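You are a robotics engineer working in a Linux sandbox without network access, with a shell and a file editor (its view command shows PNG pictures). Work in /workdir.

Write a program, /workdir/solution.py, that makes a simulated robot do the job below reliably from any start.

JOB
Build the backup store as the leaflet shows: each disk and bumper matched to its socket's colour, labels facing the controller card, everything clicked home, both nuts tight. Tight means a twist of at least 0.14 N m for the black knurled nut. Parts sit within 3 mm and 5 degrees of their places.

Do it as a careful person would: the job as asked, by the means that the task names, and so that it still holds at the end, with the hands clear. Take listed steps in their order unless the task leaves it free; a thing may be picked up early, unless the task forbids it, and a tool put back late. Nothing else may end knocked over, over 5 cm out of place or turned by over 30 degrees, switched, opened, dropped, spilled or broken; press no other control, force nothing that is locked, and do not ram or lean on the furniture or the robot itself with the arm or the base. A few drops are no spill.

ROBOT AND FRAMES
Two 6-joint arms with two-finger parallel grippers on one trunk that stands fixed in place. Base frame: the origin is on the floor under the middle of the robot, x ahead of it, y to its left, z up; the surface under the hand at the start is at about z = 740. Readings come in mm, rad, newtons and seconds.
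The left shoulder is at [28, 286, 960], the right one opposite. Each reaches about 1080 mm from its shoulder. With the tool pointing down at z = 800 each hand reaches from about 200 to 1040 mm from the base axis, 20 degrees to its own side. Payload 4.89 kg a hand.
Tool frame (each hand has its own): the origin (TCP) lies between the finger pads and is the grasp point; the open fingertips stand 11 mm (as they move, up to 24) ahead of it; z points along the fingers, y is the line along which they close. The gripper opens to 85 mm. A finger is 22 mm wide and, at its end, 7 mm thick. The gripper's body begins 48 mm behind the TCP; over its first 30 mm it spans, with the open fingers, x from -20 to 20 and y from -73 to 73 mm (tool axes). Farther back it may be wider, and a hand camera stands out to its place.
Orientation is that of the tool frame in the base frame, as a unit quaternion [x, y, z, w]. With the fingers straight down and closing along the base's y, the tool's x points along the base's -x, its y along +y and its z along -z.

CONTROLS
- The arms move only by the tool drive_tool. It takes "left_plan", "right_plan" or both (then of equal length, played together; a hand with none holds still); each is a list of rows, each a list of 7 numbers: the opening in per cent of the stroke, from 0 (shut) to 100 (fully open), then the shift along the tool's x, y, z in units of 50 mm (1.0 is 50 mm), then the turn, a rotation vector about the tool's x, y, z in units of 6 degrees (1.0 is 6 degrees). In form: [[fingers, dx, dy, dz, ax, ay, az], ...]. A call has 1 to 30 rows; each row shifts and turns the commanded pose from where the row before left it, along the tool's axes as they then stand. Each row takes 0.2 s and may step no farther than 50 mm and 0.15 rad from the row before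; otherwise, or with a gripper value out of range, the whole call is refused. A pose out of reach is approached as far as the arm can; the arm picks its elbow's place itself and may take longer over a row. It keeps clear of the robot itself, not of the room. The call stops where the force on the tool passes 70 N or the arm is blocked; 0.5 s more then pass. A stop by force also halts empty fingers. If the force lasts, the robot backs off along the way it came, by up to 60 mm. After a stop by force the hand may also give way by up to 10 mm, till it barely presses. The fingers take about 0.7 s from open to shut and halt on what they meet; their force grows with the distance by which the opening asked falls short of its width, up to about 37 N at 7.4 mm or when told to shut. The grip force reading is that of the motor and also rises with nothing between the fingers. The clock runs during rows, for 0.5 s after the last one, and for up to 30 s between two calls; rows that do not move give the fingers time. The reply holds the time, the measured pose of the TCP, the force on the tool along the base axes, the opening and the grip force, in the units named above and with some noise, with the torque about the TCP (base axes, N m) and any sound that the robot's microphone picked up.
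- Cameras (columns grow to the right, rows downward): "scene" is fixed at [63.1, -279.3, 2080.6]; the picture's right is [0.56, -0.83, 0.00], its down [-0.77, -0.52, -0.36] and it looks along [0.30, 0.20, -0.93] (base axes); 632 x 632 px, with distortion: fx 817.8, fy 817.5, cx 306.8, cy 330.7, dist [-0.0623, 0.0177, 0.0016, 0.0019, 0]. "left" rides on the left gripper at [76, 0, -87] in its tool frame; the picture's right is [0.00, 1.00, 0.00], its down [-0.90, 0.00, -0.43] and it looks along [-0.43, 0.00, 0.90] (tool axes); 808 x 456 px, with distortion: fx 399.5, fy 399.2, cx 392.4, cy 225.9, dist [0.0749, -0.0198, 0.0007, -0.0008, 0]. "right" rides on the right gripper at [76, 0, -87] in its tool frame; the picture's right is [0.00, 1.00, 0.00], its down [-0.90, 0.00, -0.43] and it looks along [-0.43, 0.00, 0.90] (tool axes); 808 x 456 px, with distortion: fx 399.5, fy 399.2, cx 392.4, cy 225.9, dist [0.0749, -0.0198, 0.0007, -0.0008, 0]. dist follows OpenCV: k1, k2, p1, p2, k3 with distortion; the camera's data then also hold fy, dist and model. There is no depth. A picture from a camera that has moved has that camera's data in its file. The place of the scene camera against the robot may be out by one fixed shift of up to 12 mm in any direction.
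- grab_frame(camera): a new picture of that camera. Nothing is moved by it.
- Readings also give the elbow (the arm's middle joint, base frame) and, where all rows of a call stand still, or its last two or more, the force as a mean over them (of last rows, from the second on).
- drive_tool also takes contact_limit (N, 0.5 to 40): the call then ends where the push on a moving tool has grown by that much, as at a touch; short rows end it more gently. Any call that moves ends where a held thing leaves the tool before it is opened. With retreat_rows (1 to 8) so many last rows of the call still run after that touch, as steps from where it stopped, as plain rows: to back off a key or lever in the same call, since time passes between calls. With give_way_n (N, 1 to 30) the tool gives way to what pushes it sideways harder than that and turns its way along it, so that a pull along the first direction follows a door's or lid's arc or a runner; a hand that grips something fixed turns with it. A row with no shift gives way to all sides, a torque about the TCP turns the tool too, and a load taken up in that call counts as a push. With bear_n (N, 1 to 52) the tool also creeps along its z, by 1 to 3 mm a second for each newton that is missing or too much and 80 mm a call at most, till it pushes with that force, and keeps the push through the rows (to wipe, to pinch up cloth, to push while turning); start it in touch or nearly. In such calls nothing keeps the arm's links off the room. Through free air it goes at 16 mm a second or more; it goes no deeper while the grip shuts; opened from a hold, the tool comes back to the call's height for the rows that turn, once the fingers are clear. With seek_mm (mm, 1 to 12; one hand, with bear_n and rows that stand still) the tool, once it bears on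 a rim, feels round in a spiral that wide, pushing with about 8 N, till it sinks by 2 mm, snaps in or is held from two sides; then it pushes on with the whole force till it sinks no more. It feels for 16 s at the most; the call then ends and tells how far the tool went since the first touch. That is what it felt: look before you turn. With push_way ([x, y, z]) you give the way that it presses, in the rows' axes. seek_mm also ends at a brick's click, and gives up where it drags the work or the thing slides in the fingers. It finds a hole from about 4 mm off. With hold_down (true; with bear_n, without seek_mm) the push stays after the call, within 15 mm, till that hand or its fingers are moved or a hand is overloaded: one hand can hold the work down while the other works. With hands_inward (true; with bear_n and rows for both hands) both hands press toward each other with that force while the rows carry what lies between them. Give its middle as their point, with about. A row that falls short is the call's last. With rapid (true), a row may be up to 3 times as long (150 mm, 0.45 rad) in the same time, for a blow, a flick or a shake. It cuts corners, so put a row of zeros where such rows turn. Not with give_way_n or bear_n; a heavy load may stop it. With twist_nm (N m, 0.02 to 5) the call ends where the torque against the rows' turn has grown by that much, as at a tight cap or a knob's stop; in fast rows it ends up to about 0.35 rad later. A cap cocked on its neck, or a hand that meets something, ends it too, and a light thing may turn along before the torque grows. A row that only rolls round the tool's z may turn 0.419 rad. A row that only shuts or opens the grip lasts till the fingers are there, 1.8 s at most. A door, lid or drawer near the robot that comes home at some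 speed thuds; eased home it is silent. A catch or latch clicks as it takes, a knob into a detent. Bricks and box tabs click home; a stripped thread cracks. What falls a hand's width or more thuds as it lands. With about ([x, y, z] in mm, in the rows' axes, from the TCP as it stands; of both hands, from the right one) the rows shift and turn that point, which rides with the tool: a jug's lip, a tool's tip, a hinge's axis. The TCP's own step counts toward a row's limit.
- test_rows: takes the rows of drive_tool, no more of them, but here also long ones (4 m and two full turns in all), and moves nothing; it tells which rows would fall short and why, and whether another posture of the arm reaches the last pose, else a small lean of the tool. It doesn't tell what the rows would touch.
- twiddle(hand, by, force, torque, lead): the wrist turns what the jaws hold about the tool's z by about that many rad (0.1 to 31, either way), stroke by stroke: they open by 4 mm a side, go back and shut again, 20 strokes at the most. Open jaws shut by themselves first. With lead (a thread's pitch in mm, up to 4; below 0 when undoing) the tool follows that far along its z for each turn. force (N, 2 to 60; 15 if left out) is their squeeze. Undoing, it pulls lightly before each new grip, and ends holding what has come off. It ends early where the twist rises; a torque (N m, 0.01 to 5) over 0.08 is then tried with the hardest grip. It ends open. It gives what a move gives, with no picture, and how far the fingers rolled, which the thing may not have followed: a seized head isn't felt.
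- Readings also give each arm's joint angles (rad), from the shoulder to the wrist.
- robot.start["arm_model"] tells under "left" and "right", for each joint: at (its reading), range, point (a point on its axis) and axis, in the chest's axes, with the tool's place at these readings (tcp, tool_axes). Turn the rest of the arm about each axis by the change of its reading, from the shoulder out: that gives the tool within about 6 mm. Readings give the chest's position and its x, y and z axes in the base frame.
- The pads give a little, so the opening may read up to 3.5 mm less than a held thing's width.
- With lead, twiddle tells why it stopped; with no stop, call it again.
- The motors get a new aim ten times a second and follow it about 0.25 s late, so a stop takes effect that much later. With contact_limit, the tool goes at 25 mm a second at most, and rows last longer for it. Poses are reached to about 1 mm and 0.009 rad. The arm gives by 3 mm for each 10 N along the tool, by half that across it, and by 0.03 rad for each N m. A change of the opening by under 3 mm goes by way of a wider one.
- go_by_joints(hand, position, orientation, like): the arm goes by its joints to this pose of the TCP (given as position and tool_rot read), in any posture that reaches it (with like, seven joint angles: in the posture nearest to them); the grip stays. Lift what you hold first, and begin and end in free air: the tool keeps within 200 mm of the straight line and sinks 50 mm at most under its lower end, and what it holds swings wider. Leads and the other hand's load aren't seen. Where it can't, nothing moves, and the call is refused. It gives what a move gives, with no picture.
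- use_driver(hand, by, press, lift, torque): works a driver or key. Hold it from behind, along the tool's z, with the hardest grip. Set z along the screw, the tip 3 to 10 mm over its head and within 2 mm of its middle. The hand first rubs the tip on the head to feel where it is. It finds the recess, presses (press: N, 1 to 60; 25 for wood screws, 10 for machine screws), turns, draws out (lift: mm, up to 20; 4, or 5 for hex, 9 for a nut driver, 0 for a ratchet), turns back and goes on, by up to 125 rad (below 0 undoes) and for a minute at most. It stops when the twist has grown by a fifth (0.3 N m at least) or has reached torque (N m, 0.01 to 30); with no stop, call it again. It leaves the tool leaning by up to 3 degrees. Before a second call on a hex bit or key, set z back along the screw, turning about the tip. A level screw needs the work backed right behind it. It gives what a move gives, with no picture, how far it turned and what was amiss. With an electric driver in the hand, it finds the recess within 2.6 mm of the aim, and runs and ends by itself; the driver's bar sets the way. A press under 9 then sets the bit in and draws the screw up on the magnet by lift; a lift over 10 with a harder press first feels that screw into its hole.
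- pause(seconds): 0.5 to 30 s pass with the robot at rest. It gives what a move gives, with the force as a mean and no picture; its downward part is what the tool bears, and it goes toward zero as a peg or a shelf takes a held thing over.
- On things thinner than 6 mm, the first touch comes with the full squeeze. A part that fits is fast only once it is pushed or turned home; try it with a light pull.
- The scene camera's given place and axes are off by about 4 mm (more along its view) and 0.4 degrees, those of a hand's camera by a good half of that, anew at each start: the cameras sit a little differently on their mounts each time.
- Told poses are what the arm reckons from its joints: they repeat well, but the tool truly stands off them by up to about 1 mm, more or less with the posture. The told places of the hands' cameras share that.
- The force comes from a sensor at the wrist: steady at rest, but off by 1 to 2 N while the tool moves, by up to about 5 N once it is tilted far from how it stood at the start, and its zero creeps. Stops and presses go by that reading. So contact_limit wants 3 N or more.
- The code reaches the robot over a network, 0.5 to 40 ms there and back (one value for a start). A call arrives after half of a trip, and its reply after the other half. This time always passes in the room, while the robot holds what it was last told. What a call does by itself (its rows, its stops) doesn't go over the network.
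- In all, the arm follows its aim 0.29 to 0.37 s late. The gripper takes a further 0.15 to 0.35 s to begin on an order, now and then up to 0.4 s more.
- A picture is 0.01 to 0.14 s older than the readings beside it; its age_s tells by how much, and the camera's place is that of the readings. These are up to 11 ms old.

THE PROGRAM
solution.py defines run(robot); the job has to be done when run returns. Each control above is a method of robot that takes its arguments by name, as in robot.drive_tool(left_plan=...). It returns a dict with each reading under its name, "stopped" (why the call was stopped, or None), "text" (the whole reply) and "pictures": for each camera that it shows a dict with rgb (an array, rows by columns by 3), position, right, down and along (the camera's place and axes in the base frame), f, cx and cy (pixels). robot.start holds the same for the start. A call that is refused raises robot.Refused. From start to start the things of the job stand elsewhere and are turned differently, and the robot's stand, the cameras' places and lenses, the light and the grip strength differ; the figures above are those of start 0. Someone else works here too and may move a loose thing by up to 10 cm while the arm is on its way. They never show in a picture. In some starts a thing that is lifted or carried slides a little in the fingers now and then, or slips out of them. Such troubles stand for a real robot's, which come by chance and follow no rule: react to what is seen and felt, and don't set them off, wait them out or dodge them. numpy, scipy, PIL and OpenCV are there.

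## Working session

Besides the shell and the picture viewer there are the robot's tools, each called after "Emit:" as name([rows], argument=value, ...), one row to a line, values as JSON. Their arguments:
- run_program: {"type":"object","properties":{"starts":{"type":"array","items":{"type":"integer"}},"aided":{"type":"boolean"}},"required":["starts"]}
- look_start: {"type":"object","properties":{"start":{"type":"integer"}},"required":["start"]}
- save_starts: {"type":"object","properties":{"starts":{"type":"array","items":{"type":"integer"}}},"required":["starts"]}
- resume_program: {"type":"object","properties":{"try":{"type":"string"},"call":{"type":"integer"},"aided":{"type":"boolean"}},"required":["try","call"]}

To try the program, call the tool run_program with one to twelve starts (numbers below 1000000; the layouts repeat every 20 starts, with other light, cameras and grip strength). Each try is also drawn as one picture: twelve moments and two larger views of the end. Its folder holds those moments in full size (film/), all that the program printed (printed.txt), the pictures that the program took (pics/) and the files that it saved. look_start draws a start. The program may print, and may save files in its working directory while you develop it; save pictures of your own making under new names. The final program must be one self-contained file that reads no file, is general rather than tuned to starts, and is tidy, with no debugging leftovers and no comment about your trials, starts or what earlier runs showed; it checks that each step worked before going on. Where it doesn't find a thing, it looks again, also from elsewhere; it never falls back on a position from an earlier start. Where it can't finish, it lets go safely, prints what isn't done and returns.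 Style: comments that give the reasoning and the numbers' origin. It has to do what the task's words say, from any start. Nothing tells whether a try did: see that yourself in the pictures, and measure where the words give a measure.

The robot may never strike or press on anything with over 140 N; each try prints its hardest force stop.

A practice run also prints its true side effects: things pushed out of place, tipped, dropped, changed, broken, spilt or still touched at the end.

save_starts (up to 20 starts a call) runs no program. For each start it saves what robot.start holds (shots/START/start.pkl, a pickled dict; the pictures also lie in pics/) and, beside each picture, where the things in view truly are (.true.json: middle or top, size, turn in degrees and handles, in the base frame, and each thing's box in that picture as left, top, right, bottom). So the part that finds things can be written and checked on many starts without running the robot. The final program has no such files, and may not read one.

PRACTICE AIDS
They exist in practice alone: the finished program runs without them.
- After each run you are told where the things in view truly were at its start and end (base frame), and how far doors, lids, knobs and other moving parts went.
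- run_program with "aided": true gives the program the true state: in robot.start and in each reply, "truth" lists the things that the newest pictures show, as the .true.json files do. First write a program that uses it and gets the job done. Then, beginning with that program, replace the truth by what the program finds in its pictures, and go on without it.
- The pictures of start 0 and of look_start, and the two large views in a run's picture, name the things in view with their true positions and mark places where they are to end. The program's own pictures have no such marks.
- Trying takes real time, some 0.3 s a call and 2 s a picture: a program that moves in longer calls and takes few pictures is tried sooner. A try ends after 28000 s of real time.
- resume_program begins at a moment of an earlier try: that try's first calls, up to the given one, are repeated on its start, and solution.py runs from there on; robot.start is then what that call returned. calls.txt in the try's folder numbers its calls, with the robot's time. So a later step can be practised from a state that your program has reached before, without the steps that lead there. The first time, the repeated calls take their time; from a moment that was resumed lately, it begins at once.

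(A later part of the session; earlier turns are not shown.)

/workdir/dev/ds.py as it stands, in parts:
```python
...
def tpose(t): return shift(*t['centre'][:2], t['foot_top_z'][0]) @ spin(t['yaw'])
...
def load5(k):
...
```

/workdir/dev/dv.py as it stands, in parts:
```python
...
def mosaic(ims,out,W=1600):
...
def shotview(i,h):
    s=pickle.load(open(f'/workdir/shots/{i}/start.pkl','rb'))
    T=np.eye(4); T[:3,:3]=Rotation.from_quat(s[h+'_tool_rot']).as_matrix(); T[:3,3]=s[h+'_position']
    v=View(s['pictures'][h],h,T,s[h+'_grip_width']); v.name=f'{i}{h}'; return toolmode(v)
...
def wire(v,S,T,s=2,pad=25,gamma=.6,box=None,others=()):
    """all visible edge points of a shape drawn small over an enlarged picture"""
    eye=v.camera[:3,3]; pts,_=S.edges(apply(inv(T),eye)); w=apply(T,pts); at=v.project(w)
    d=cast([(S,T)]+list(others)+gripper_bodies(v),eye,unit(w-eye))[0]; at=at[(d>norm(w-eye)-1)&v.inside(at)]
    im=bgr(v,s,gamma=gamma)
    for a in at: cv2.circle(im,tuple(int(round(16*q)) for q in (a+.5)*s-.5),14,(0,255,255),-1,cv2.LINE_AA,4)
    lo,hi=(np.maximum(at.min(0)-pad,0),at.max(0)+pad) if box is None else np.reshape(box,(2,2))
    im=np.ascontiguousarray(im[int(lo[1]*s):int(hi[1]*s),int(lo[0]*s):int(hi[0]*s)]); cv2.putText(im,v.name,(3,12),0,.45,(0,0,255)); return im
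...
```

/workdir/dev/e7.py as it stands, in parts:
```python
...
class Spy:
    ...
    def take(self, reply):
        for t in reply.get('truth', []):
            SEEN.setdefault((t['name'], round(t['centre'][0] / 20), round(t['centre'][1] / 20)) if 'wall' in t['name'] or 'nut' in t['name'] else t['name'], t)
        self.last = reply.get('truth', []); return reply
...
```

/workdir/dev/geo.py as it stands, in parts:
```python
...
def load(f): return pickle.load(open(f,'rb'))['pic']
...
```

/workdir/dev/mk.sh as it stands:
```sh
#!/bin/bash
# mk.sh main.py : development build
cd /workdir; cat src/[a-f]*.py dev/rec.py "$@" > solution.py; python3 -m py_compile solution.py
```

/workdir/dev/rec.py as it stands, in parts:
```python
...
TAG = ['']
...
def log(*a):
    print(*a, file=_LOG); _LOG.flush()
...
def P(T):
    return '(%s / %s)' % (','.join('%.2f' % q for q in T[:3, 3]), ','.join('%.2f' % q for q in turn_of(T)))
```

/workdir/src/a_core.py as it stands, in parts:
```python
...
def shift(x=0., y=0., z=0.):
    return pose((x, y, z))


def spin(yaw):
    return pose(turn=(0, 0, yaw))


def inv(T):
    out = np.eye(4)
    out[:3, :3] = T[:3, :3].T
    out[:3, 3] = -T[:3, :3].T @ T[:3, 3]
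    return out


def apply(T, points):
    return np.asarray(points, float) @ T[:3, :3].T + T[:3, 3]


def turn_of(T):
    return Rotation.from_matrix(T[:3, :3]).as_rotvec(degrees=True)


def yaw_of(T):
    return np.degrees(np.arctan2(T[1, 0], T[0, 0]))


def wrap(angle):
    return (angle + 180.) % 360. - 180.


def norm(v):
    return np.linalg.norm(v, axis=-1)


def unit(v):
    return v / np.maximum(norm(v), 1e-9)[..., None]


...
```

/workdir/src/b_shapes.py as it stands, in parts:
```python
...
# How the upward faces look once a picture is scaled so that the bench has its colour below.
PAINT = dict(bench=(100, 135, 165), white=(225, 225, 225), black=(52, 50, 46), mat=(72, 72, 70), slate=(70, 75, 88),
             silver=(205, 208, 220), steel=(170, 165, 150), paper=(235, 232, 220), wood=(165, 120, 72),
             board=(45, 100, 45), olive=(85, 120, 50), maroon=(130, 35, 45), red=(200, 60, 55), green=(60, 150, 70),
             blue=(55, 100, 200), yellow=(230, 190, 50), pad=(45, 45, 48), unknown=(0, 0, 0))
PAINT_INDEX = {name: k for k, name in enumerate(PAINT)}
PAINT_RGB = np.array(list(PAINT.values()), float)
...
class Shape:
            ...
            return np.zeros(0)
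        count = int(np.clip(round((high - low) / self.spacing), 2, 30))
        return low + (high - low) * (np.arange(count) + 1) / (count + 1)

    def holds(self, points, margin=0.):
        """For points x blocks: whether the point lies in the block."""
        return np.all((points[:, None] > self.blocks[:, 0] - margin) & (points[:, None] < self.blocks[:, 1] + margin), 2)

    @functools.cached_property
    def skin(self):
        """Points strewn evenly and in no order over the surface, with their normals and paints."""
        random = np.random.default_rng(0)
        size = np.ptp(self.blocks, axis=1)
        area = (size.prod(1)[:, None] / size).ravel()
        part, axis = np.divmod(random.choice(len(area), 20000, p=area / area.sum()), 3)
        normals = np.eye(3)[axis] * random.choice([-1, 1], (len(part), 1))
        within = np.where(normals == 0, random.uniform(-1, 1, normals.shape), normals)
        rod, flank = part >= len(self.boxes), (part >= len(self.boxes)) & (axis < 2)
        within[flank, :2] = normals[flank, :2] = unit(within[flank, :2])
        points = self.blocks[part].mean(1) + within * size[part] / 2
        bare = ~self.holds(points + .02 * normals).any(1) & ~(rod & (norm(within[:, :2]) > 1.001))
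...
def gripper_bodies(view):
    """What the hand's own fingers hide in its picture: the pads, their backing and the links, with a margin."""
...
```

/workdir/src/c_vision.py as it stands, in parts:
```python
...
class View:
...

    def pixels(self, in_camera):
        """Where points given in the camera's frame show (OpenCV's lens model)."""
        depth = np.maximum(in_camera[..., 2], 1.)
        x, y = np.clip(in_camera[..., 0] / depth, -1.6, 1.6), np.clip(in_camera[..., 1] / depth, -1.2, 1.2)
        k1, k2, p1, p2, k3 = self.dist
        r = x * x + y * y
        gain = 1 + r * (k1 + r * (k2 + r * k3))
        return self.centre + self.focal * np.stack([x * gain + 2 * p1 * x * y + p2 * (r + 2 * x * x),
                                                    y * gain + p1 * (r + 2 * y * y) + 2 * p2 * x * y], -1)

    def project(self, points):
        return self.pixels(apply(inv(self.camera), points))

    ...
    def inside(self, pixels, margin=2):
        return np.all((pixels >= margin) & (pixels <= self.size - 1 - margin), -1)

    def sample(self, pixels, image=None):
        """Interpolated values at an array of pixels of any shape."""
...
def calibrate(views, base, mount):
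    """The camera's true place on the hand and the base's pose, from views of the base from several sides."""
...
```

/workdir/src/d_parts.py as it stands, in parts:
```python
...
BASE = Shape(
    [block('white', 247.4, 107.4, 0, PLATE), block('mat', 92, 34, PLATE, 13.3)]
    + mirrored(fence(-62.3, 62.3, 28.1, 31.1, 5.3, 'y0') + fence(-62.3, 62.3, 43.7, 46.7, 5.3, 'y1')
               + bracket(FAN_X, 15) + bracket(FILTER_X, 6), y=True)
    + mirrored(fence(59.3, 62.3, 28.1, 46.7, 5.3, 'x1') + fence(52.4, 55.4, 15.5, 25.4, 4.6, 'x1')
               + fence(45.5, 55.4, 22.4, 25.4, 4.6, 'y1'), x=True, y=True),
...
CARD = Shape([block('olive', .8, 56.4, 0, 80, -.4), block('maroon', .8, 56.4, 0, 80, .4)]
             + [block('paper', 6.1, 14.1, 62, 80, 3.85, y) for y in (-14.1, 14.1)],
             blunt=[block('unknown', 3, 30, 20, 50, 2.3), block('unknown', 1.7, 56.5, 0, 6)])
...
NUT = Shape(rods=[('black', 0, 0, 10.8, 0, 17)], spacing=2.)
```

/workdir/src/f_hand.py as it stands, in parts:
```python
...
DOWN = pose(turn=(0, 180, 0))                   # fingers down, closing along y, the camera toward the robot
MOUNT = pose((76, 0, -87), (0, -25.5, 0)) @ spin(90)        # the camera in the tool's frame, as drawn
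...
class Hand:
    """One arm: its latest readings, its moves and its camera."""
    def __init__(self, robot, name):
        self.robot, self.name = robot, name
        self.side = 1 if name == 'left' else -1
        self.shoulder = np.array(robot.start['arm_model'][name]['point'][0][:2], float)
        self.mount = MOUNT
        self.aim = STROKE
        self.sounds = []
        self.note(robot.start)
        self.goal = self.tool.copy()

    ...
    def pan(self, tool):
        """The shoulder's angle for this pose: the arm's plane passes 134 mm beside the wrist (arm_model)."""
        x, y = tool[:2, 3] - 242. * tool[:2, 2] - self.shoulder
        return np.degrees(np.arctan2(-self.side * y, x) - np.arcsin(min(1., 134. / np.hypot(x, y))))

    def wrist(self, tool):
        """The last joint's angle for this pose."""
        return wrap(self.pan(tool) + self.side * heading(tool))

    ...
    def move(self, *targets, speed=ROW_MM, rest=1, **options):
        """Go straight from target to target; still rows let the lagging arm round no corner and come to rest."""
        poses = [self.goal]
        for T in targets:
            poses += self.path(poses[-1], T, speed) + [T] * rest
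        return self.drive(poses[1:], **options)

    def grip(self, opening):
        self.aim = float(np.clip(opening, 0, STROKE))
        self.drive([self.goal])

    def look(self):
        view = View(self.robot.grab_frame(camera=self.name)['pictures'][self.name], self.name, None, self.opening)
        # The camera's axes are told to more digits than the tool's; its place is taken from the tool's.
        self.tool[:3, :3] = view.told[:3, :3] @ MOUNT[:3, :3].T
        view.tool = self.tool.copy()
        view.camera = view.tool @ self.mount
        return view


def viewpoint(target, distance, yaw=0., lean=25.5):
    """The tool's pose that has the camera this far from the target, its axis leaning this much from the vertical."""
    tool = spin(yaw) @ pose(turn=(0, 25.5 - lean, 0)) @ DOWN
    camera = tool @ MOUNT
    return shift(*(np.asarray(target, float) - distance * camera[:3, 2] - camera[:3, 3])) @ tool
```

View /workdir/v/a.png

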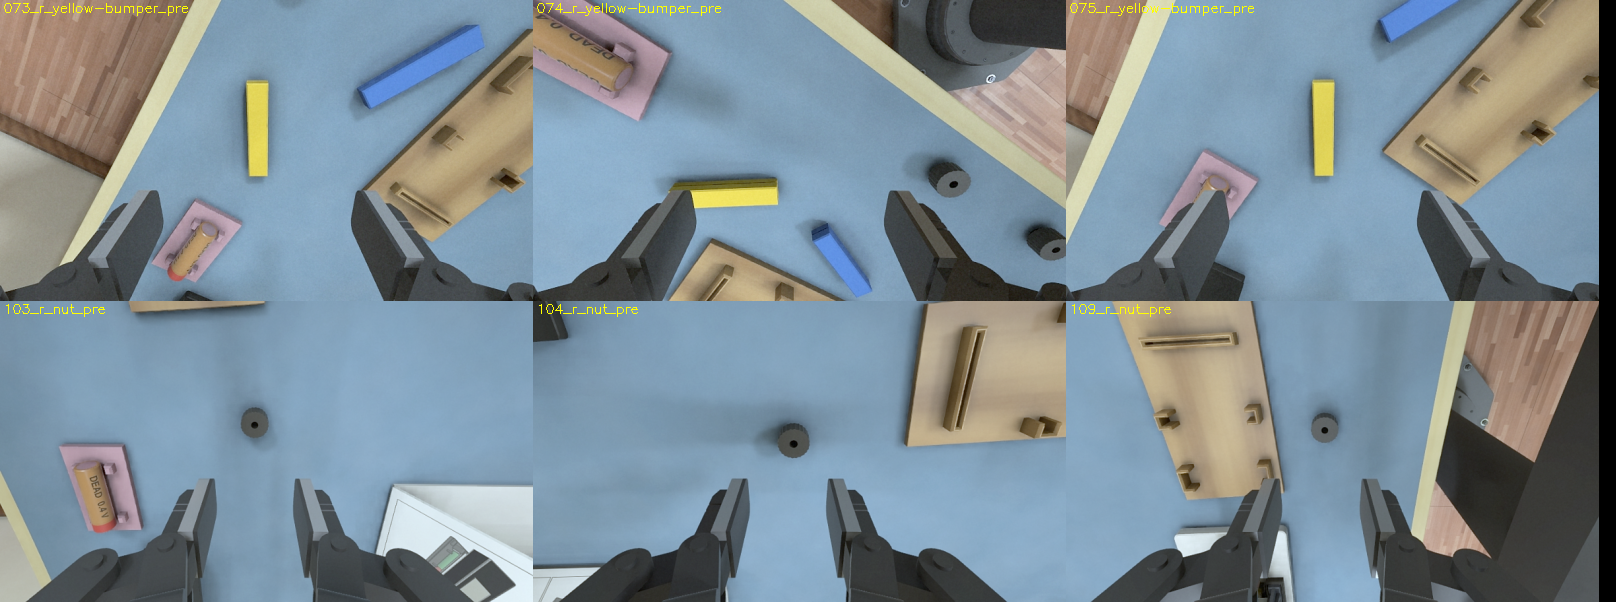

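```bash
cd /workdir; python3 - <<'E'
s=open('src/b_shapes.py').read()
a=s.index("PAINT = dict("); b=s.index("PAINT_INDEX")
s=s[:a]+'''PAINT = dict(bench=(100, 135, 165), white=(185, 203, 211), black=(53, 56, 55), mat=(62, 66, 67), slate=(57, 66, 75),
             silver=(175, 194, 206), steel=(165, 176, 172), paper=(184, 199, 200), wood=(155, 135, 100),
             board=(52, 92, 62), olive=(84, 108, 68), maroon=(120, 70, 70), red=(165, 70, 66), green=(73, 147, 90),
             blue=(63, 110, 188), yellow=(204, 192, 63), unknown=(0, 0, 0))
'''+s[b:]
open('src/b_shapes.py','w').write(s)
E
cat > src/e_search.py <<'E'


# ------------------------------------------------------------------ finding shapes by their colours

def tones(rgb):
    """Lightness and two tints; shade changes the first and leaves the others (12 is the cameras' black level)."""
    red, green, blue = np.moveaxis(np.log(np.asarray(rgb, np.float32) + 12), -1, 0)
    return (red + green + blue) / 3, red - green, blue - green


def strangeness(seen, paint):
    """By how many spreads the tones seen differ from a paint's, which in shade may be 0.4 as bright."""
    light, *tints = tones(PAINT_RGB[paint])
    spread = .035 + .1 * np.hypot(*tints) + 1.2 * np.exp(-seen[0])         # dark pixels are grainier
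    off = np.maximum(np.maximum(seen[0] - light - .25, light - .85 - seen[0]), 0) / .1
    return np.sqrt(off ** 2 + ((seen[1] - tints[0]) ** 2 + (seen[2] - tints[1]) ** 2) / spread ** 2)


class Evidence:
    """A view without its lens distortion, telling for each pixel and paint: 1 it is that paint, -1 it is not."""

    def __init__(self, view):
        grid = np.stack(np.meshgrid(*map(np.arange, view.size)), -1)
        source = view.pixels(np.dstack([(grid - view.centre) / view.focal, np.ones(grid.shape[:2])]) * 100)
        self.tones = tones(cv2.remap(cv2.blur(view.image, (3, 3)), source.astype(np.float32), None, cv2.INTER_LINEAR))
        seen = view.inside(source, 0).astype(np.uint8)
        for shape, T in gripper_bodies(view):
            for box in shape.blocks:
                corners = apply(inv(view.camera) @ T, list(itertools.product(*box.T)))
                flat = view.centre + view.focal * corners[:, :2] / corners[:, 2:]
                cv2.fillConvexPoly(seen, cv2.convexHull(flat.astype(np.int32)), 0)
        seen[[0, -1]] = seen[:, [0, -1]] = 0
        self.seen = seen.astype(np.int8)
        self.from_bench = strangeness(self.tones, PAINT_INDEX['bench'])
        self.layers, self.ready = np.zeros((len(PAINT), *seen.shape), np.int8), set()

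    def read(self, paints, x, y):
        """The evidence for these paints at these pixels, and whether each is in sight."""
        for paint in set(paints.tolist()) - self.ready:
            strange = strangeness(self.tones, paint)
            self.layers[paint] = np.clip(np.minimum(3.2 - strange, self.from_bench - strange), -1, 1) * 100 * self.seen
            self.ready.add(paint)
        height, width = self.seen.shape
        at = np.clip(y + .5, 0, height - 1).astype(np.int32) * width + np.clip(x + .5, 0, width - 1).astype(np.int32)
        return self.layers.take(at + paints * self.seen.size) * np.float32(.01), self.seen.take(at)


@functools.cache
def swatch(shape, count):
    """About count points at which to test a shape: on its skin, and in a halo 4 mm outside the edges of its hull.

    Small patches of paint get more than their share, since they tell like shapes apart. Returns the points, their
    paints and two normals each: a point of the halo lies on the outline when just one of its faces is in sight."""
    points, normals, paints = shape.skin
    kinds, areas = np.unique(paints[paints != PAINT_INDEX['unknown']], return_counts=True)
    shares = .7 * count * np.sqrt(areas) / np.sqrt(areas).sum()
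    chosen = np.concatenate([np.flatnonzero(paints == kind)[:int(share) + 1] for kind, share in zip(kinds, shares)])
    rows = [(points[k], normals[k], 0 * normals[k]) for k in chosen]
    half = np.ptp(shape.hull, axis=0) / 2 + 4
    for axis, a, b in itertools.product(range(3), (-1, 1), (-1, 1)):
        along, first, second = np.roll(np.eye(3), -axis, 0) * [[1], [a], [b]]
        many = int(.075 * count * half[axis] / half.sum()) + 1
        rows += [(shape.hull.mean(0) + (first + second + along * s) * half, first, second)
                 for s in (2 * np.arange(many) + 1) / many - 1]
    paints = np.r_[paints[chosen], np.full(len(rows) - len(chosen), shape.paints[0])]
    return *np.array(rows, np.float32).transpose(1, 0, 2), paints.astype(np.int32)


def agreement(views, shape, poses, count=500):
    """For each pose, from 1 to -1, how well the views show the shape's paints on it and other ones around it."""
    points, first, second, paints = swatch(shape, count)
    halo = second.any(1)
    total, mass = np.zeros(len(poses)), np.full(len(poses), .04 * count)        # a glimpse proves little
    for view in views:
        placed = inv(view.camera) @ poses
        middle = placed[:, :3] @ np.r_[shape.middle, 1]
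        reach = np.ptp(shape.bounds, axis=0).max() / 2
        sighted = np.all(np.abs(middle[:, :2]) < middle[:, 2:] * view.size / view.focal / 2 + reach, 1)
        for some in np.array_split(np.flatnonzero(sighted), sighted.sum() * count // 50000 + 1):
            T = placed[some, :3].astype(np.float32)
            eye = -np.einsum('nij,ni->nj', T[:, :, :3], T[:, :, 3])
            facing, flank = [(eye @ n.T - np.sum(points * n, 1)) / norm(middle[some])[:, None] for n in (first, second)]
            weight = np.where(halo, .6 * (facing * flank < 0), np.maximum(facing, 0))
            x, y, z = (T.reshape(-1, 4) @ np.c_[points, np.ones(len(points), np.float32)].T).reshape(
                -1, 3, len(points)).transpose(1, 0, 2)
            z = np.maximum(z, 1)
            value, seen = view.evidence.read(paints, x / z * view.focal[0] + view.centre[0],
                                             y / z * view.focal[1] + view.centre[1])
            total[some] += (weight * value) @ np.where(halo, -1., 1.)
            mass[some] += np.sum(weight * seen, 1)
    return total / mass


def jostled(shape, T, steps, frame):
    """Many poses: T shifted by steps[:, :3] and turned by steps[:, 3:] about its middle, in the axes of frame."""
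    turns = Rotation.from_rotvec(steps[:, 3:] @ frame[:3, :3].T, degrees=True).as_matrix()
    poses = np.tile(T, (len(steps), 1, 1))
    poses[:, :3, :3] = turns @ T[:3, :3]
    poses[:, :3, 3] = apply(T, shape.middle) + steps[:, :3] @ frame[:3, :3].T - poses[:, :3, :3] @ shape.middle
    return poses


def climb(views, shape, T, sigma, frame=np.eye(4), rounds=7, crowd=48):
    """The best agreement near a pose, and its pose: rounds of random tries, the first as far off as sigma."""
    random = np.random.default_rng(0)
    for scale in np.geomspace(1, .12, rounds):
        steps = random.normal(size=(crowd, 6)) * sigma * scale
        steps[0] = 0
        poses = jostled(shape, T, steps, frame)
        scores = agreement(views, shape, poses, 300)
        T = poses[scores.argmax()]
    return agreement(views, shape, T[None], 1000)[0], T


def search(views, shape, rests, places, most=6):
    """The likeliest poses of a shape, best first, with their agreement.

    rests are the ways it may lie (poses with the right height); its middle is tried at the places (x, y)."""
    kinds = np.unique(shape.paints[shape.paints != PAINT_INDEX['unknown']]).astype(np.int32)
    step = 15 if np.ptp(shape.bounds, axis=0).max() < 90 else 10
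    poses = []
    for rest in rests:
        # Only where its middle shows one of its paints is a place worth turning the shape round at.
        rest = shift(*-apply(rest, shape.middle)[:2]) @ rest
        middles = np.c_[places, np.full(len(places), apply(rest, shape.hull.mean(0))[2])]
        total, mass = np.zeros(len(places)), np.full(len(places), .5)
        for view in views:
            x, y, z = apply(inv(view.camera), middles).T[:, :, None]
            z = np.maximum(z, 1)
            value, seen = view.evidence.read(kinds, x / z * view.focal[0] + view.centre[0],
                                             y / z * view.focal[1] + view.centre[1])
            total, mass = total + value.max(1), mass + seen[:, 0]
        likely = places[total / mass > .05]
        turned = np.array([spin(yaw) @ rest for yaw in range(0, 360, step)])
        tries = np.tile(turned, (len(likely), 1, 1, 1))
        tries[:, :, :2, 3] += likely[:, None]
        poses.append(tries.reshape(-1, 4, 4))
    poses = np.concatenate(poses)
    for count, kept in ((24, 6000), (150, 1500)):
        poses = poses[np.argsort(-agreement(views, shape, poses, count))[:kept]]
    found = []
    while len(poses) and len(found) < most:
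        found.append(climb(views, shape, poses[0], np.array([2.5, 2.5, 0, 0, 0, step / 3])))
        apart = norm(poses[:, :3] @ np.r_[shape.middle, 1] - apply(poses[0], shape.middle))
        poses = poses[(apart > 18) | (np.einsum('nij,ij->n', poses[:, :3, :3], poses[0, :3, :3]) < 2)]
    return sorted(found, key=lambda f: -f[0])
E
python3 - <<'E'
s=open('/workdir/src/c_vision.py').read()
s=s.replace('''    def pixels(self, in_camera):''','''    @functools.cached_property
    def evidence(self):
        return Evidence(self)

    def pixels(self, in_camera):''')
open('/workdir/src/c_vision.py','w').write(s)
E
cat > dev/s1.py <<'E'
exec(open('/workdir/dev/ds.py').read())
import time
places=np.stack(np.meshgrid(np.arange(150,1000,4.),np.arange(-560,520,4.)),-1).reshape(-1,2)
for k in map(int,sys.argv[1:]):
    vs,things,tr=load5(k); vs=[v for v in vs]
    seen=set(); line=[]
    for n,s,T in things+[('nut',NUT,np.eye(4))]:
        if n in seen: continue
        seen.add(n); t0=time.time()
        f=search(vs,s,[shift(z=round(T[2,3]) if n!='nut' else 740)],places)
        Ts=[o[2] for o in things if o[0]==n] or [np.eye(4)]
        d=lambda F:min((norm(F[:2,3]-T[:2,3]),abs(wrap(yaw_of(F)-yaw_of(T)))) for T in Ts)
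        print(k,'%-13s %.1fs'%(n,time.time()-t0),' '.join('%.2f(%.0f,%.0f)'%(sc,*d(F)) for sc,F in f))
E
OMP_NUM_THREADS=1 python3 dev/s1.py 1 13
```

```text
1 base          7.1s 0.90(1,0) 0.84(1,180) 0.50(26,0) 0.47(26,179) 0.12(353,30) -0.08(338,36)
1 fan           3.3s 0.72(2,5) 0.50(276,91) 0.48(307,83) 0.48(345,82) 0.46(247,149) 0.41(403,148)
1 filter        2.6s 0.77(1,178) 0.77(1,0) 0.59(527,70) 0.57(522,108) 0.57(550,71) 0.50(521,90)
1 top bar       6.6s 0.87(3,1) 0.86(2,179) 0.76(5,0) 0.74(11,0) 0.54(179,1) 0.15(477,51)
1 backplane     1.4s 0.40(1,1) 0.20(7,12) -0.08(435,22) -0.14(305,97) -0.18(297,90) -0.20(295,75)
1 wall          1.2s 0.91(1,0) 0.90(0,1) 0.89(1,180) 0.88(1,180) 0.87(3,1) 0.74(11,179)
1 card          2.4s 0.74(703,147) 0.74(495,149) 0.72(923,119) 0.72(708,150) 0.69(393,165) 0.68(683,134)
1 red disk      4.1s 0.62(41,5) 0.58(525,5) 0.54(217,111) 0.52(240,67) 0.52(236,108) 0.48(560,35)
1 green disk    4.2s 0.62(125,5) 0.58(470,5) 0.54(145,111) 0.53(2,0) 0.52(255,67) 0.48(503,35)
1 blue disk     4.9s 0.62(4,5) 0.58(554,5) 0.54(255,111) 0.52(243,67) 0.52(276,108) 0.48(591,35)
1 yellow disk   4.3s 0.62(82,5) 0.58(497,5) 0.54(180,111) 0.52(244,67) 0.52(198,108) 0.48(531,35)
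1 red bumper    0.6s 0.84(2,179) 0.79(1,1) 0.66(12,179) 0.63(11,3) 0.61(15,1) 0.59(15,179)
1 green bumper  0.4s 0.91(1,1) 0.90(1,178) 0.82(6,0) 0.77(6,179) 0.72(16,2) 0.67(19,180)
1 blue bumper   0.4s 0.92(1,0) 0.91(1,180) 0.91(4,180) 0.83(8,1) 0.78(9,180) 0.76(12,1)
1 yellow bumper 0.3s 0.83(1,1) 0.78(2,176) 0.59(14,1) 0.58(10,176) 0.56(16,1) 0.47(20,179)
1 nut           1.0s 0.82(583,107) 0.81(387,78) 0.81(388,91) 0.80(387,8) 0.79(387,179) 0.78(593,69)
13 base          6.1s 0.90(0,1) 0.85(1,180) 0.66(11,1) 0.49(26,179) 0.19(304,160) 0.18(336,151)
13 fan           2.2s 0.59(2,2) 0.55(619,42) 0.52(618,25) 0.42(283,48) 0.33(304,123) 0.29(305,47)
13 filter        2.5s 0.78(1,1) 0.76(1,180) 0.52(672,133) 0.51(439,127) 0.49(442,52) 0.48(471,36)
13 top bar       6.5s 0.86(1,179) 0.84(2,1) 0.67(16,179) 0.67(15,179) 0.47(187,5) 0.27(171,121)
13 backplane     1.1s 0.45(1,1) 0.21(11,3) 0.16(8,11) -0.13(452,169) -0.17(265,161) -0.19(281,2)
13 wall          1.2s 0.90(1,0) 0.87(3,1) 0.85(4,179) 0.81(1,179) 0.75(10,178) 0.75(6,1)
13 card          2.4s 0.72(379,161) 0.72(764,125) 0.70(620,169) 0.69(790,122) 0.68(802,123) 0.66(677,152)
13 red disk      3.3s 0.62(83,1) 0.53(202,91) 0.52(322,84) 0.50(2,2) 0.50(197,53) 0.47(334,26)
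13 green disk    4.2s 0.72(2,2) 0.53(142,91) 0.52(302,84) 0.50(261,53) 0.47(313,26) 0.42(235,98)
13 blue disk     3.9s 0.62(125,1) 0.53(238,91) 0.52(338,84) 0.50(171,53) 0.47(351,26) 0.43(352,97)
13 yellow disk   3.4s 0.62(42,1) 0.53(170,91) 0.52(309,84) 0.50(227,53) 0.47(321,26) 0.43(274,97)
13 red bumper    0.7s 0.88(2,2) 0.87(2,178) 0.76(10,2) 0.75(7,178) 0.69(10,1) 0.43(26,179)
13 green bumper  0.7s 0.93(0,179) 0.91(1,2) 0.85(7,0) 0.78(10,179) 0.77(8,179) 0.75(8,2)
13 blue bumper   0.5s 0.94(2,0) 0.93(2,179) 0.87(4,1) 0.85(4,180) 0.77(10,180) 0.71(12,0)
13 yellow bumper 0.4s 0.83(1,0) 0.77(3,177) 0.72(3,178) 0.70(7,0) 0.58(13,179) 0.14(401,165)
13 nut           1.2s 0.82(654,175) 0.81(417,174) 0.81(417,43) 0.80(417,98) 0.80(416,93) 0.80(654,5)
```

```bash
cd /workdir; cat > dev/col3.py <<'E'
exec(open('/workdir/dev/ds.py').read())
best=[]
for k in range(20):
  tr=json.load(open(glob.glob(f'/workdir/shots/{k}/pics/*scene*.true.json')[0]))
  tr=tr if isinstance(tr,list) else tr['things']
  T=[tpose(t)@shift(-3) for t in tr if 'card' in t['name']]
  if not T: continue
  T=T[0]
  for h in ('left','right'):
    v=shotview(k,h)
    pts=apply(T,[(1,y,z) for y in np.arange(-22,23,4) for z in np.arange(14,56,4)])
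    d=unit(v.camera[:3,3]-pts.mean(0))@T[:3,0]; px=v.project(pts)
    if d>.1 and v.inside(px).all() and px[:,1].max()<290: best.append((d,k,v,T,np.median(v.sample(px),0)))
best.sort(key=lambda b:-b[0])
for b in best[:6]: print(b[0],b[1],b[4])
mosaic([wire(b[2],CARD,b[3],s=4) for b in best[:5]],'v/a.png',1616)
E
python3 dev/col3.py
```

```text
0.16629655091979648 2 [75.32 67.56 61.38]
0.11536567886233468 14 [208.41 228.51 238.88]
```

View /workdir/v/a.png

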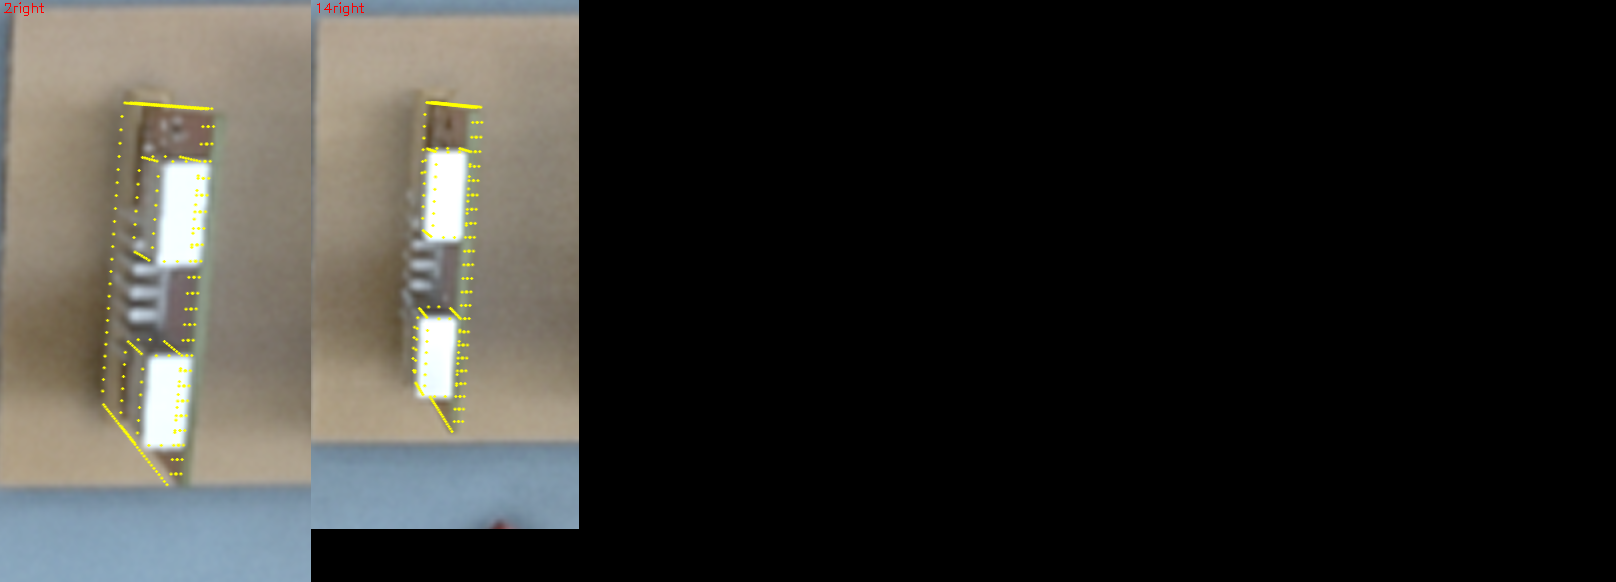

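```bash
cd /workdir; python3 - <<'E'
s=open('src/f_hand.py').read()
s=s.replace('''    def wrist(self, tool):''','''    def slack(self, tool):
        """The reach to spare (mm): upper arm and forearm make 813, and the first wrist joint lies 100 mm off the tool's axis."""
        pan = np.radians(self.pan(tool))
        plane = np.array([[np.cos(pan), -self.side * np.sin(pan), 0], [0, 0, 1]])
        out, up = unit(plane @ tool[:3, 2])
        return 813. - norm(plane @ (tool[:3, 3] - 242. * tool[:3, 2] - self.shoulder) - 100. * np.array([-up, out]))

    def wrist(self, tool):''')
s=s.replace("self.shoulder = np.array(robot.start['arm_model'][name]['point'][0][:2], float)","self.shoulder = np.r_[robot.start['arm_model'][name]['point'][0][:2], robot.start['chest position'][2]]")
s=s.replace("x, y = tool[:2, 3] - 242. * tool[:2, 2] - self.shoulder\n","x, y, _ = tool[:3, 3] - 242. * tool[:3, 2] - self.shoulder\n")
s=s.replace('''    def grip(self, opening):''','''    def go(self, *targets, **options):
        """A move through free air, repeated from the measured pose if the hand ends farther off than its play."""
        for _ in range(3):
            if not self.move(*targets, **options):
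                return False
            error = inv(self.goal) @ self.tool
            if norm(error[:3, 3]) < 1.6 and norm(turn_of(error)) < .7:
                break
            self.goal, targets = self.tool.copy(), targets[-1:]
        return True

    def grip(self, opening):''')
s=s.replace('''def viewpoint(target''','''    def viewpoint(self, target, distance, yaw=0., lean=25.5):
        """A viewpoint within reach: where need be, the hand stays nearer its shoulder."""
        tool = viewpoint(target, distance, yaw, lean)
        while self.slack(tool) < 12:
            tool = shift(*unit(self.shoulder[:2] - tool[:2, 3]) * 10) @ tool
        return tool


def viewpoint(target''').replace("        return view\n\n\n    def viewpoint","        return view\n\n    def viewpoint")
open('src/f_hand.py','w').write(s)
import pickle
st=pickle.load(open('shots/0/start.pkl','rb')); print([k for k in st]); print(st['arm_model']['left']['point'][0],st['arm_model']['right']['point'][0])
for k in range(20):
    st=pickle.load(open(f'shots/{k}/start.pkl','rb')); print(k,st['left_position'],st['right_position'],st['chest position'],end=' | ')
E
cat > dev/e8.py <<'E'

TRUTH = []
class Spy:
    def __init__(self, robot): self.r = robot; self.start = robot.start; self.take(robot.start)
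    def take(self, reply):
        TRUTH.extend(reply.get('truth', [])); return reply
    def grab_frame(self, **k): return self.take(self.r.grab_frame(**k))
    def __getattr__(self, n): return getattr(self.r, n)
def up(T, z): return shift(z=z - T[2, 3]) @ T
def tpose(t): return shift(*t['centre'][:2], t['foot_top_z'][0]) @ spin(t['yaw'])
def park(h): h.go(up(h.goal, max(h.goal[2, 3], 1100)), shift(400, h.side * 480, 1130) @ DOWN)
def run(robot):
    robot = Spy(robot); robot.grab_frame(camera='scene')
    L, R = Hand(robot, 'left'), Hand(robot, 'right')
    places = np.stack(np.meshgrid(np.arange(250, 950, 6.), np.arange(-350, 350, 6.)), -1).reshape(-1, 2)
    park(R); TAG[0] = 'over'; vs = []
    for x, y in ((540, 110), (620, -60)):
        L.go(up(L.goal, max(L.goal[2, 3], 1100)), L.viewpoint((x, y, 740), 540, 0, 14)); vs.append(L.look())
    f = search(vs, BASE, [shift(z=740)], places, 3)
    B = f[0][1]; Bt = [tpose(t) for t in TRUTH if 'store base' in t['name']][0]
    print('base', ['%.2f' % s for s, _ in f], P(inv(Bt) @ B))
    c = B[:3, 3] + (0, 0, 5); cal = []
    for h in (L, R):
        s = h.side; vs = []; TAG[0] = 'cal'
        for off, d, yaw, lean in (((0, 0, 0), 300, -s * 70, 25), ((0, -s * 60, 0), 300, 0, 15), ((0, 0, 0), 300, s * 70, 25), ((0, s * 170, 0), 380, 0, 20)):
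            h.go(h.viewpoint(c + off, d, yaw, lean)); vs.append(h.look())
        h.base, h.mount, share = calibrate(vs, B, MOUNT); cal += [h.base, h.mount]
        print(h.name, P(inv(Bt) @ h.base), P(inv(MOUNT) @ h.mount), '%.2f' % share)
        TAG[0] = 'wide'
        for off, d, yaw, lean in (((20, s * 330, 0), 460, 0, 15), ((-20, s * 220, 0), 430, -s * 90, 30)):
            h.go(h.viewpoint(c + off, d, yaw, lean)); h.look()
        if h is R:
            TAG[0] = 'card'; T = [tpose(t) for t in TRUTH if 'card' in t['name']][0]
            h.go(h.viewpoint(T[:3, 3] + (0, 0, 50), 230, 90, 45)); h.look()
        park(h)
    seen = {}
    for t in TRUTH: seen[t['name'], tuple(t['centre'])] = t
    _pk.dump(list(seen.values()), open('truth.pk', 'wb')); _pk.dump(cal, open('cal.pk', 'wb'))
E
dev/mk.sh dev/e8.py
```

```text
['stopped', 'text', 'time', 'left_position', 'left_tool_rot', 'left_force', 'left_moment', 'left_grip_width', 'left_finger_force', 'left_joint angles', 'left_elbow', 'right_position', 'right_tool_rot', 'right_force', 'right_moment', 'right_grip_width', 'right_finger_force', 'right_joint angles', 'right_elbow', 'chest position', 'chest axes', 'pictures', 'arm_model']
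[60.0, 420.0, 0.0] [60.0, -420.0, 0.0]
0 [534.9, 168.2, 1015.0] [583.8, -265.3, 991.2] [-0.0, 0.2, 960.0] | 1 [579.4, 164.3, 1038.0] [529.4, -366.1, 1054.4] [0.0, 0.0, 960.0] | 2 [540.5, 149.2, 1057.9] [556.4, -404.0, 1006.5] [0.1, -0.1, 959.8] | 3 [547.7, 294.4, 1063.7] [602.1, -246.0, 1089.4] [-0.1, 0.1, 959.9] | 4 [540.9, 147.6, 1087.6] [616.3, -274.6, 1054.8] [0.0, 0.1, 959.9] | 5 [713.9, 298.0, 1009.7] [656.4, -246.1, 1019.1] [-0.0, 0.2, 959.9] | 6 [670.3, 223.1, 982.8] [688.9, -377.2, 1017.9] [-0.1, 0.1, 960.1] | 7 [592.2, 250.6, 1052.9] [520.5, -343.8, 1037.4] [0.1, 0.1, 959.8] | 8 [602.7, 325.5, 1040.3] [618.3, -307.7, 1060.1] [-0.0, -0.1, 959.9] | 9 [685.1, 394.8, 1000.7] [603.1, -88.7, 1040.6] [0.0, 0.1, 960.1] | 10 [685.9, 323.7, 1049.5] [641.8, -233.1, 1014.4] [0.2, -0.1, 960.1] | 11 [616.1, 395.2, 1065.3] [549.6, -109.0, 1049.0] [-0.0, 0.0, 960.1] | 12 [681.9, 253.6, 981.8] [563.6, -190.7, 1086.6] [0.1, -0.1, 960.1] | 13 [608.5, 165.3, 984.3] [704.4, -393.7, 1019.7] [0.0, 0.1, 960.0] | 14 [553.4, 87.7, 1014.5] [556.7, -443.5, 1056.6] [0.2, 0.1, 960.0] | 15 [546.9, 123.2, 1031.2] [628.9, -406.4, 1000.8] [-0.1, -0.2, 960.0] | 16 [514.6, 222.3, 1032.5] [524.4, -197.2, 1079.2] [-0.0, -0.0, 959.9] | 17 [603.7, 458.1, 1057.0] [551.6, -99.0, 984.6] [0.1, 0.3, 960.1] | 18 [556.4, 66.1, 1057.3] [551.4, -429.8, 1068.3] [-0.2, 0.2, 959.9] | 19 [639.9, 162.0, 1043.8] [597.0, -345.0, 1011.9] [-0.1, 0.0, 959.9] | 
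```

Emit:
run_program(starts=[0,12], aided=true)

```text
start 0: the program ran to its end; ended at 66 s after 34 calls; force stops 0; side effects: none; picture: runs/009_start0/film.png
truly, at the start (base frame, mm): drive store base middle [484.0, -30.0, 814.0], turned -89.0 degrees; case fan middle [513.0, -241.0, 781.0], turned -90.0 degrees; white dust filter middle [513.0, -295.0, 790.0], turned -90.0 degrees; top bar middle [613.0, 171.0, 753.0], turned 86.0 degrees; drive backplane middle [354.0, -13.0, 754.0], turned -87.0 degrees; grooved wall middle [346.0, 228.0, 771.0], turned -103.0 degrees; grooved wall middle [414.0, 197.0, 771.0], turned -71.0 degrees; red controller card middle [513.0, -353.0, 786.0], turned -90.0 degrees; red banded hard disk middle [513.0, 232.0, 796.0], turned -88.0 degrees; green banded hard disk middle [516.0, 148.0, 796.0], turned -88.0 degrees; blue banded hard disk middle [512.0, 273.0, 796.0], turned -88.0 degrees; yellow banded hard disk middle [514.0, 190.0, 796.0], turned -88.0 degrees; red bumper middle [383.0, -264.0, 747.0], turned -98.0 degrees; green bumper middle [646.0, -344.0, 747.0], turned -89.0 degrees; blue bumper middle [607.0, -272.0, 747.0], turned -161.0 degrees; yellow bumper middle [364.0, -388.0, 747.0], turned -127.0 degrees
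truly, at the end (base frame, mm): drive store base middle [484.0, -30.0, 814.0], turned -89.0 degrees; case fan middle [513.0, -241.0, 781.0], turned -90.0 degrees; white dust filter middle [513.0, -295.0, 790.0], turned -90.0 degrees; top bar middle [613.0, 171.0, 753.0], turned 86.0 degrees; drive backplane middle [354.0, -13.0, 754.0], turned -87.0 degrees; grooved wall middle [346.0, 228.0, 771.0], turned -103.0 degrees; grooved wall middle [414.0, 197.0, 771.0], turned -71.0 degrees; red controller card middle [513.0, -353.0, 786.0], turned -90.0 degrees; red banded hard disk middle [513.0, 232.0, 796.0], turned -88.0 degrees; green banded hard disk middle [516.0, 148.0, 796.0], turned -88.0 degrees; blue banded hard disk middle [512.0, 273.0, 796.0], turned -88.0 degrees; yellow banded hard disk middle [514.0, 190.0, 796.0], turned -88.0 degrees; red bumper middle [383.0, -264.0, 747.0], turned -98.0 degrees; green bumper middle [646.0, -344.0, 747.0], turned -89.0 degrees; blue bumper middle [607.0, -272.0, 747.0], turned -161.0 degrees; yellow bumper middle [364.0, -388.0, 747.0], turned -127.0 degrees
base ['0.83', '0.81', '0.15'] (0.50,-1.93,0.00 / 0.00,0.00,1.04)
left (0.50,0.72,-0.14 / 0.08,-0.00,-0.00) (-0.48,2.92,-1.14 / -0.03,-0.02,-0.15) 0.93
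right (-0.10,0.45,-0.11 / 0.07,-0.04,0.07) (-0.04,-0.17,1.03 / -0.18,-0.12,0.13) 0.93

start 12: the program ran to its end; ended at 67 s after 34 calls; force stops 0; side effects: none; picture: runs/009_start12/film.png
truly, at the start (base frame, mm): drive store base middle [500.0, 54.0, 814.0], turned -85.0 degrees; case fan middle [485.0, -155.0, 781.0], turned -90.0 degrees; white dust filter middle [485.0, -209.0, 790.0], turned -90.0 degrees; top bar middle [618.0, 18.0, 753.0], turned 86.0 degrees; drive backplane middle [391.0, 102.0, 754.0], turned -96.0 degrees; grooved wall middle [355.0, 252.0, 771.0], turned -65.0 degrees; grooved wall middle [456.0, 321.0, 771.0], turned -95.0 degrees; red controller card middle [485.0, -267.0, 786.0], turned -90.0 degrees; red banded hard disk middle [545.0, 309.0, 796.0], turned -94.0 degrees; green banded hard disk middle [540.0, 225.0, 796.0], turned -94.0 degrees; blue banded hard disk middle [548.0, 351.0, 796.0], turned -94.0 degrees; yellow banded hard disk middle [542.0, 267.0, 796.0], turned -94.0 degrees; red bumper middle [570.0, -392.0, 747.0], turned -41.0 degrees; green bumper middle [376.0, -16.0, 747.0], turned -144.0 degrees; blue bumper middle [578.0, -226.0, 747.0], turned -1.0 degrees; yellow bumper middle [329.0, -193.0, 747.0], turned -178.0 degrees
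truly, at the end (base frame, mm): drive store base middle [500.0, 54.0, 814.0], turned -85.0 degrees; case fan middle [485.0, -155.0, 781.0], turned -90.0 degrees; white dust filter middle [485.0, -209.0, 790.0], turned -90.0 degrees; top bar middle [618.0, 18.0, 753.0], turned 86.0 degrees; drive backplane middle [391.0, 102.0, 754.0], turned -96.0 degrees; grooved wall middle [355.0, 252.0, 771.0], turned -65.0 degrees; grooved wall middle [456.0, 321.0, 771.0], turned -95.0 degrees; red controller card middle [485.0, -267.0, 786.0], turned -90.0 degrees; red banded hard disk middle [545.0, 309.0, 796.0], turned -94.0 degrees; green banded hard disk middle [540.0, 225.0, 796.0], turned -94.0 degrees; blue banded hard disk middle [548.0, 351.0, 796.0], turned -94.0 degrees; yellow banded hard disk middle [542.0, 267.0, 796.0], turned -94.0 degrees; red bumper middle [570.0, -392.0, 747.0], turned -41.0 degrees; green bumper middle [376.0, -16.0, 747.0], turned -144.0 degrees; blue bumper middle [578.0, -226.0, 747.0], turned -1.0 degrees; yellow bumper middle [329.0, -193.0, 747.0], turned -178.0 degrees
base ['0.84', '0.80', '0.15'] (1.27,1.70,0.00 / 0.00,0.00,0.53)
left (-0.58,0.20,0.23 / 0.14,0.01,-0.26) (0.09,-0.52,1.58 / 0.11,0.09,-0.00) 0.92
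right (-0.56,-0.01,0.04 / 0.06,0.04,-0.19) (1.75,-2.88,0.05 / 0.38,0.09,-0.27) 0.95
```

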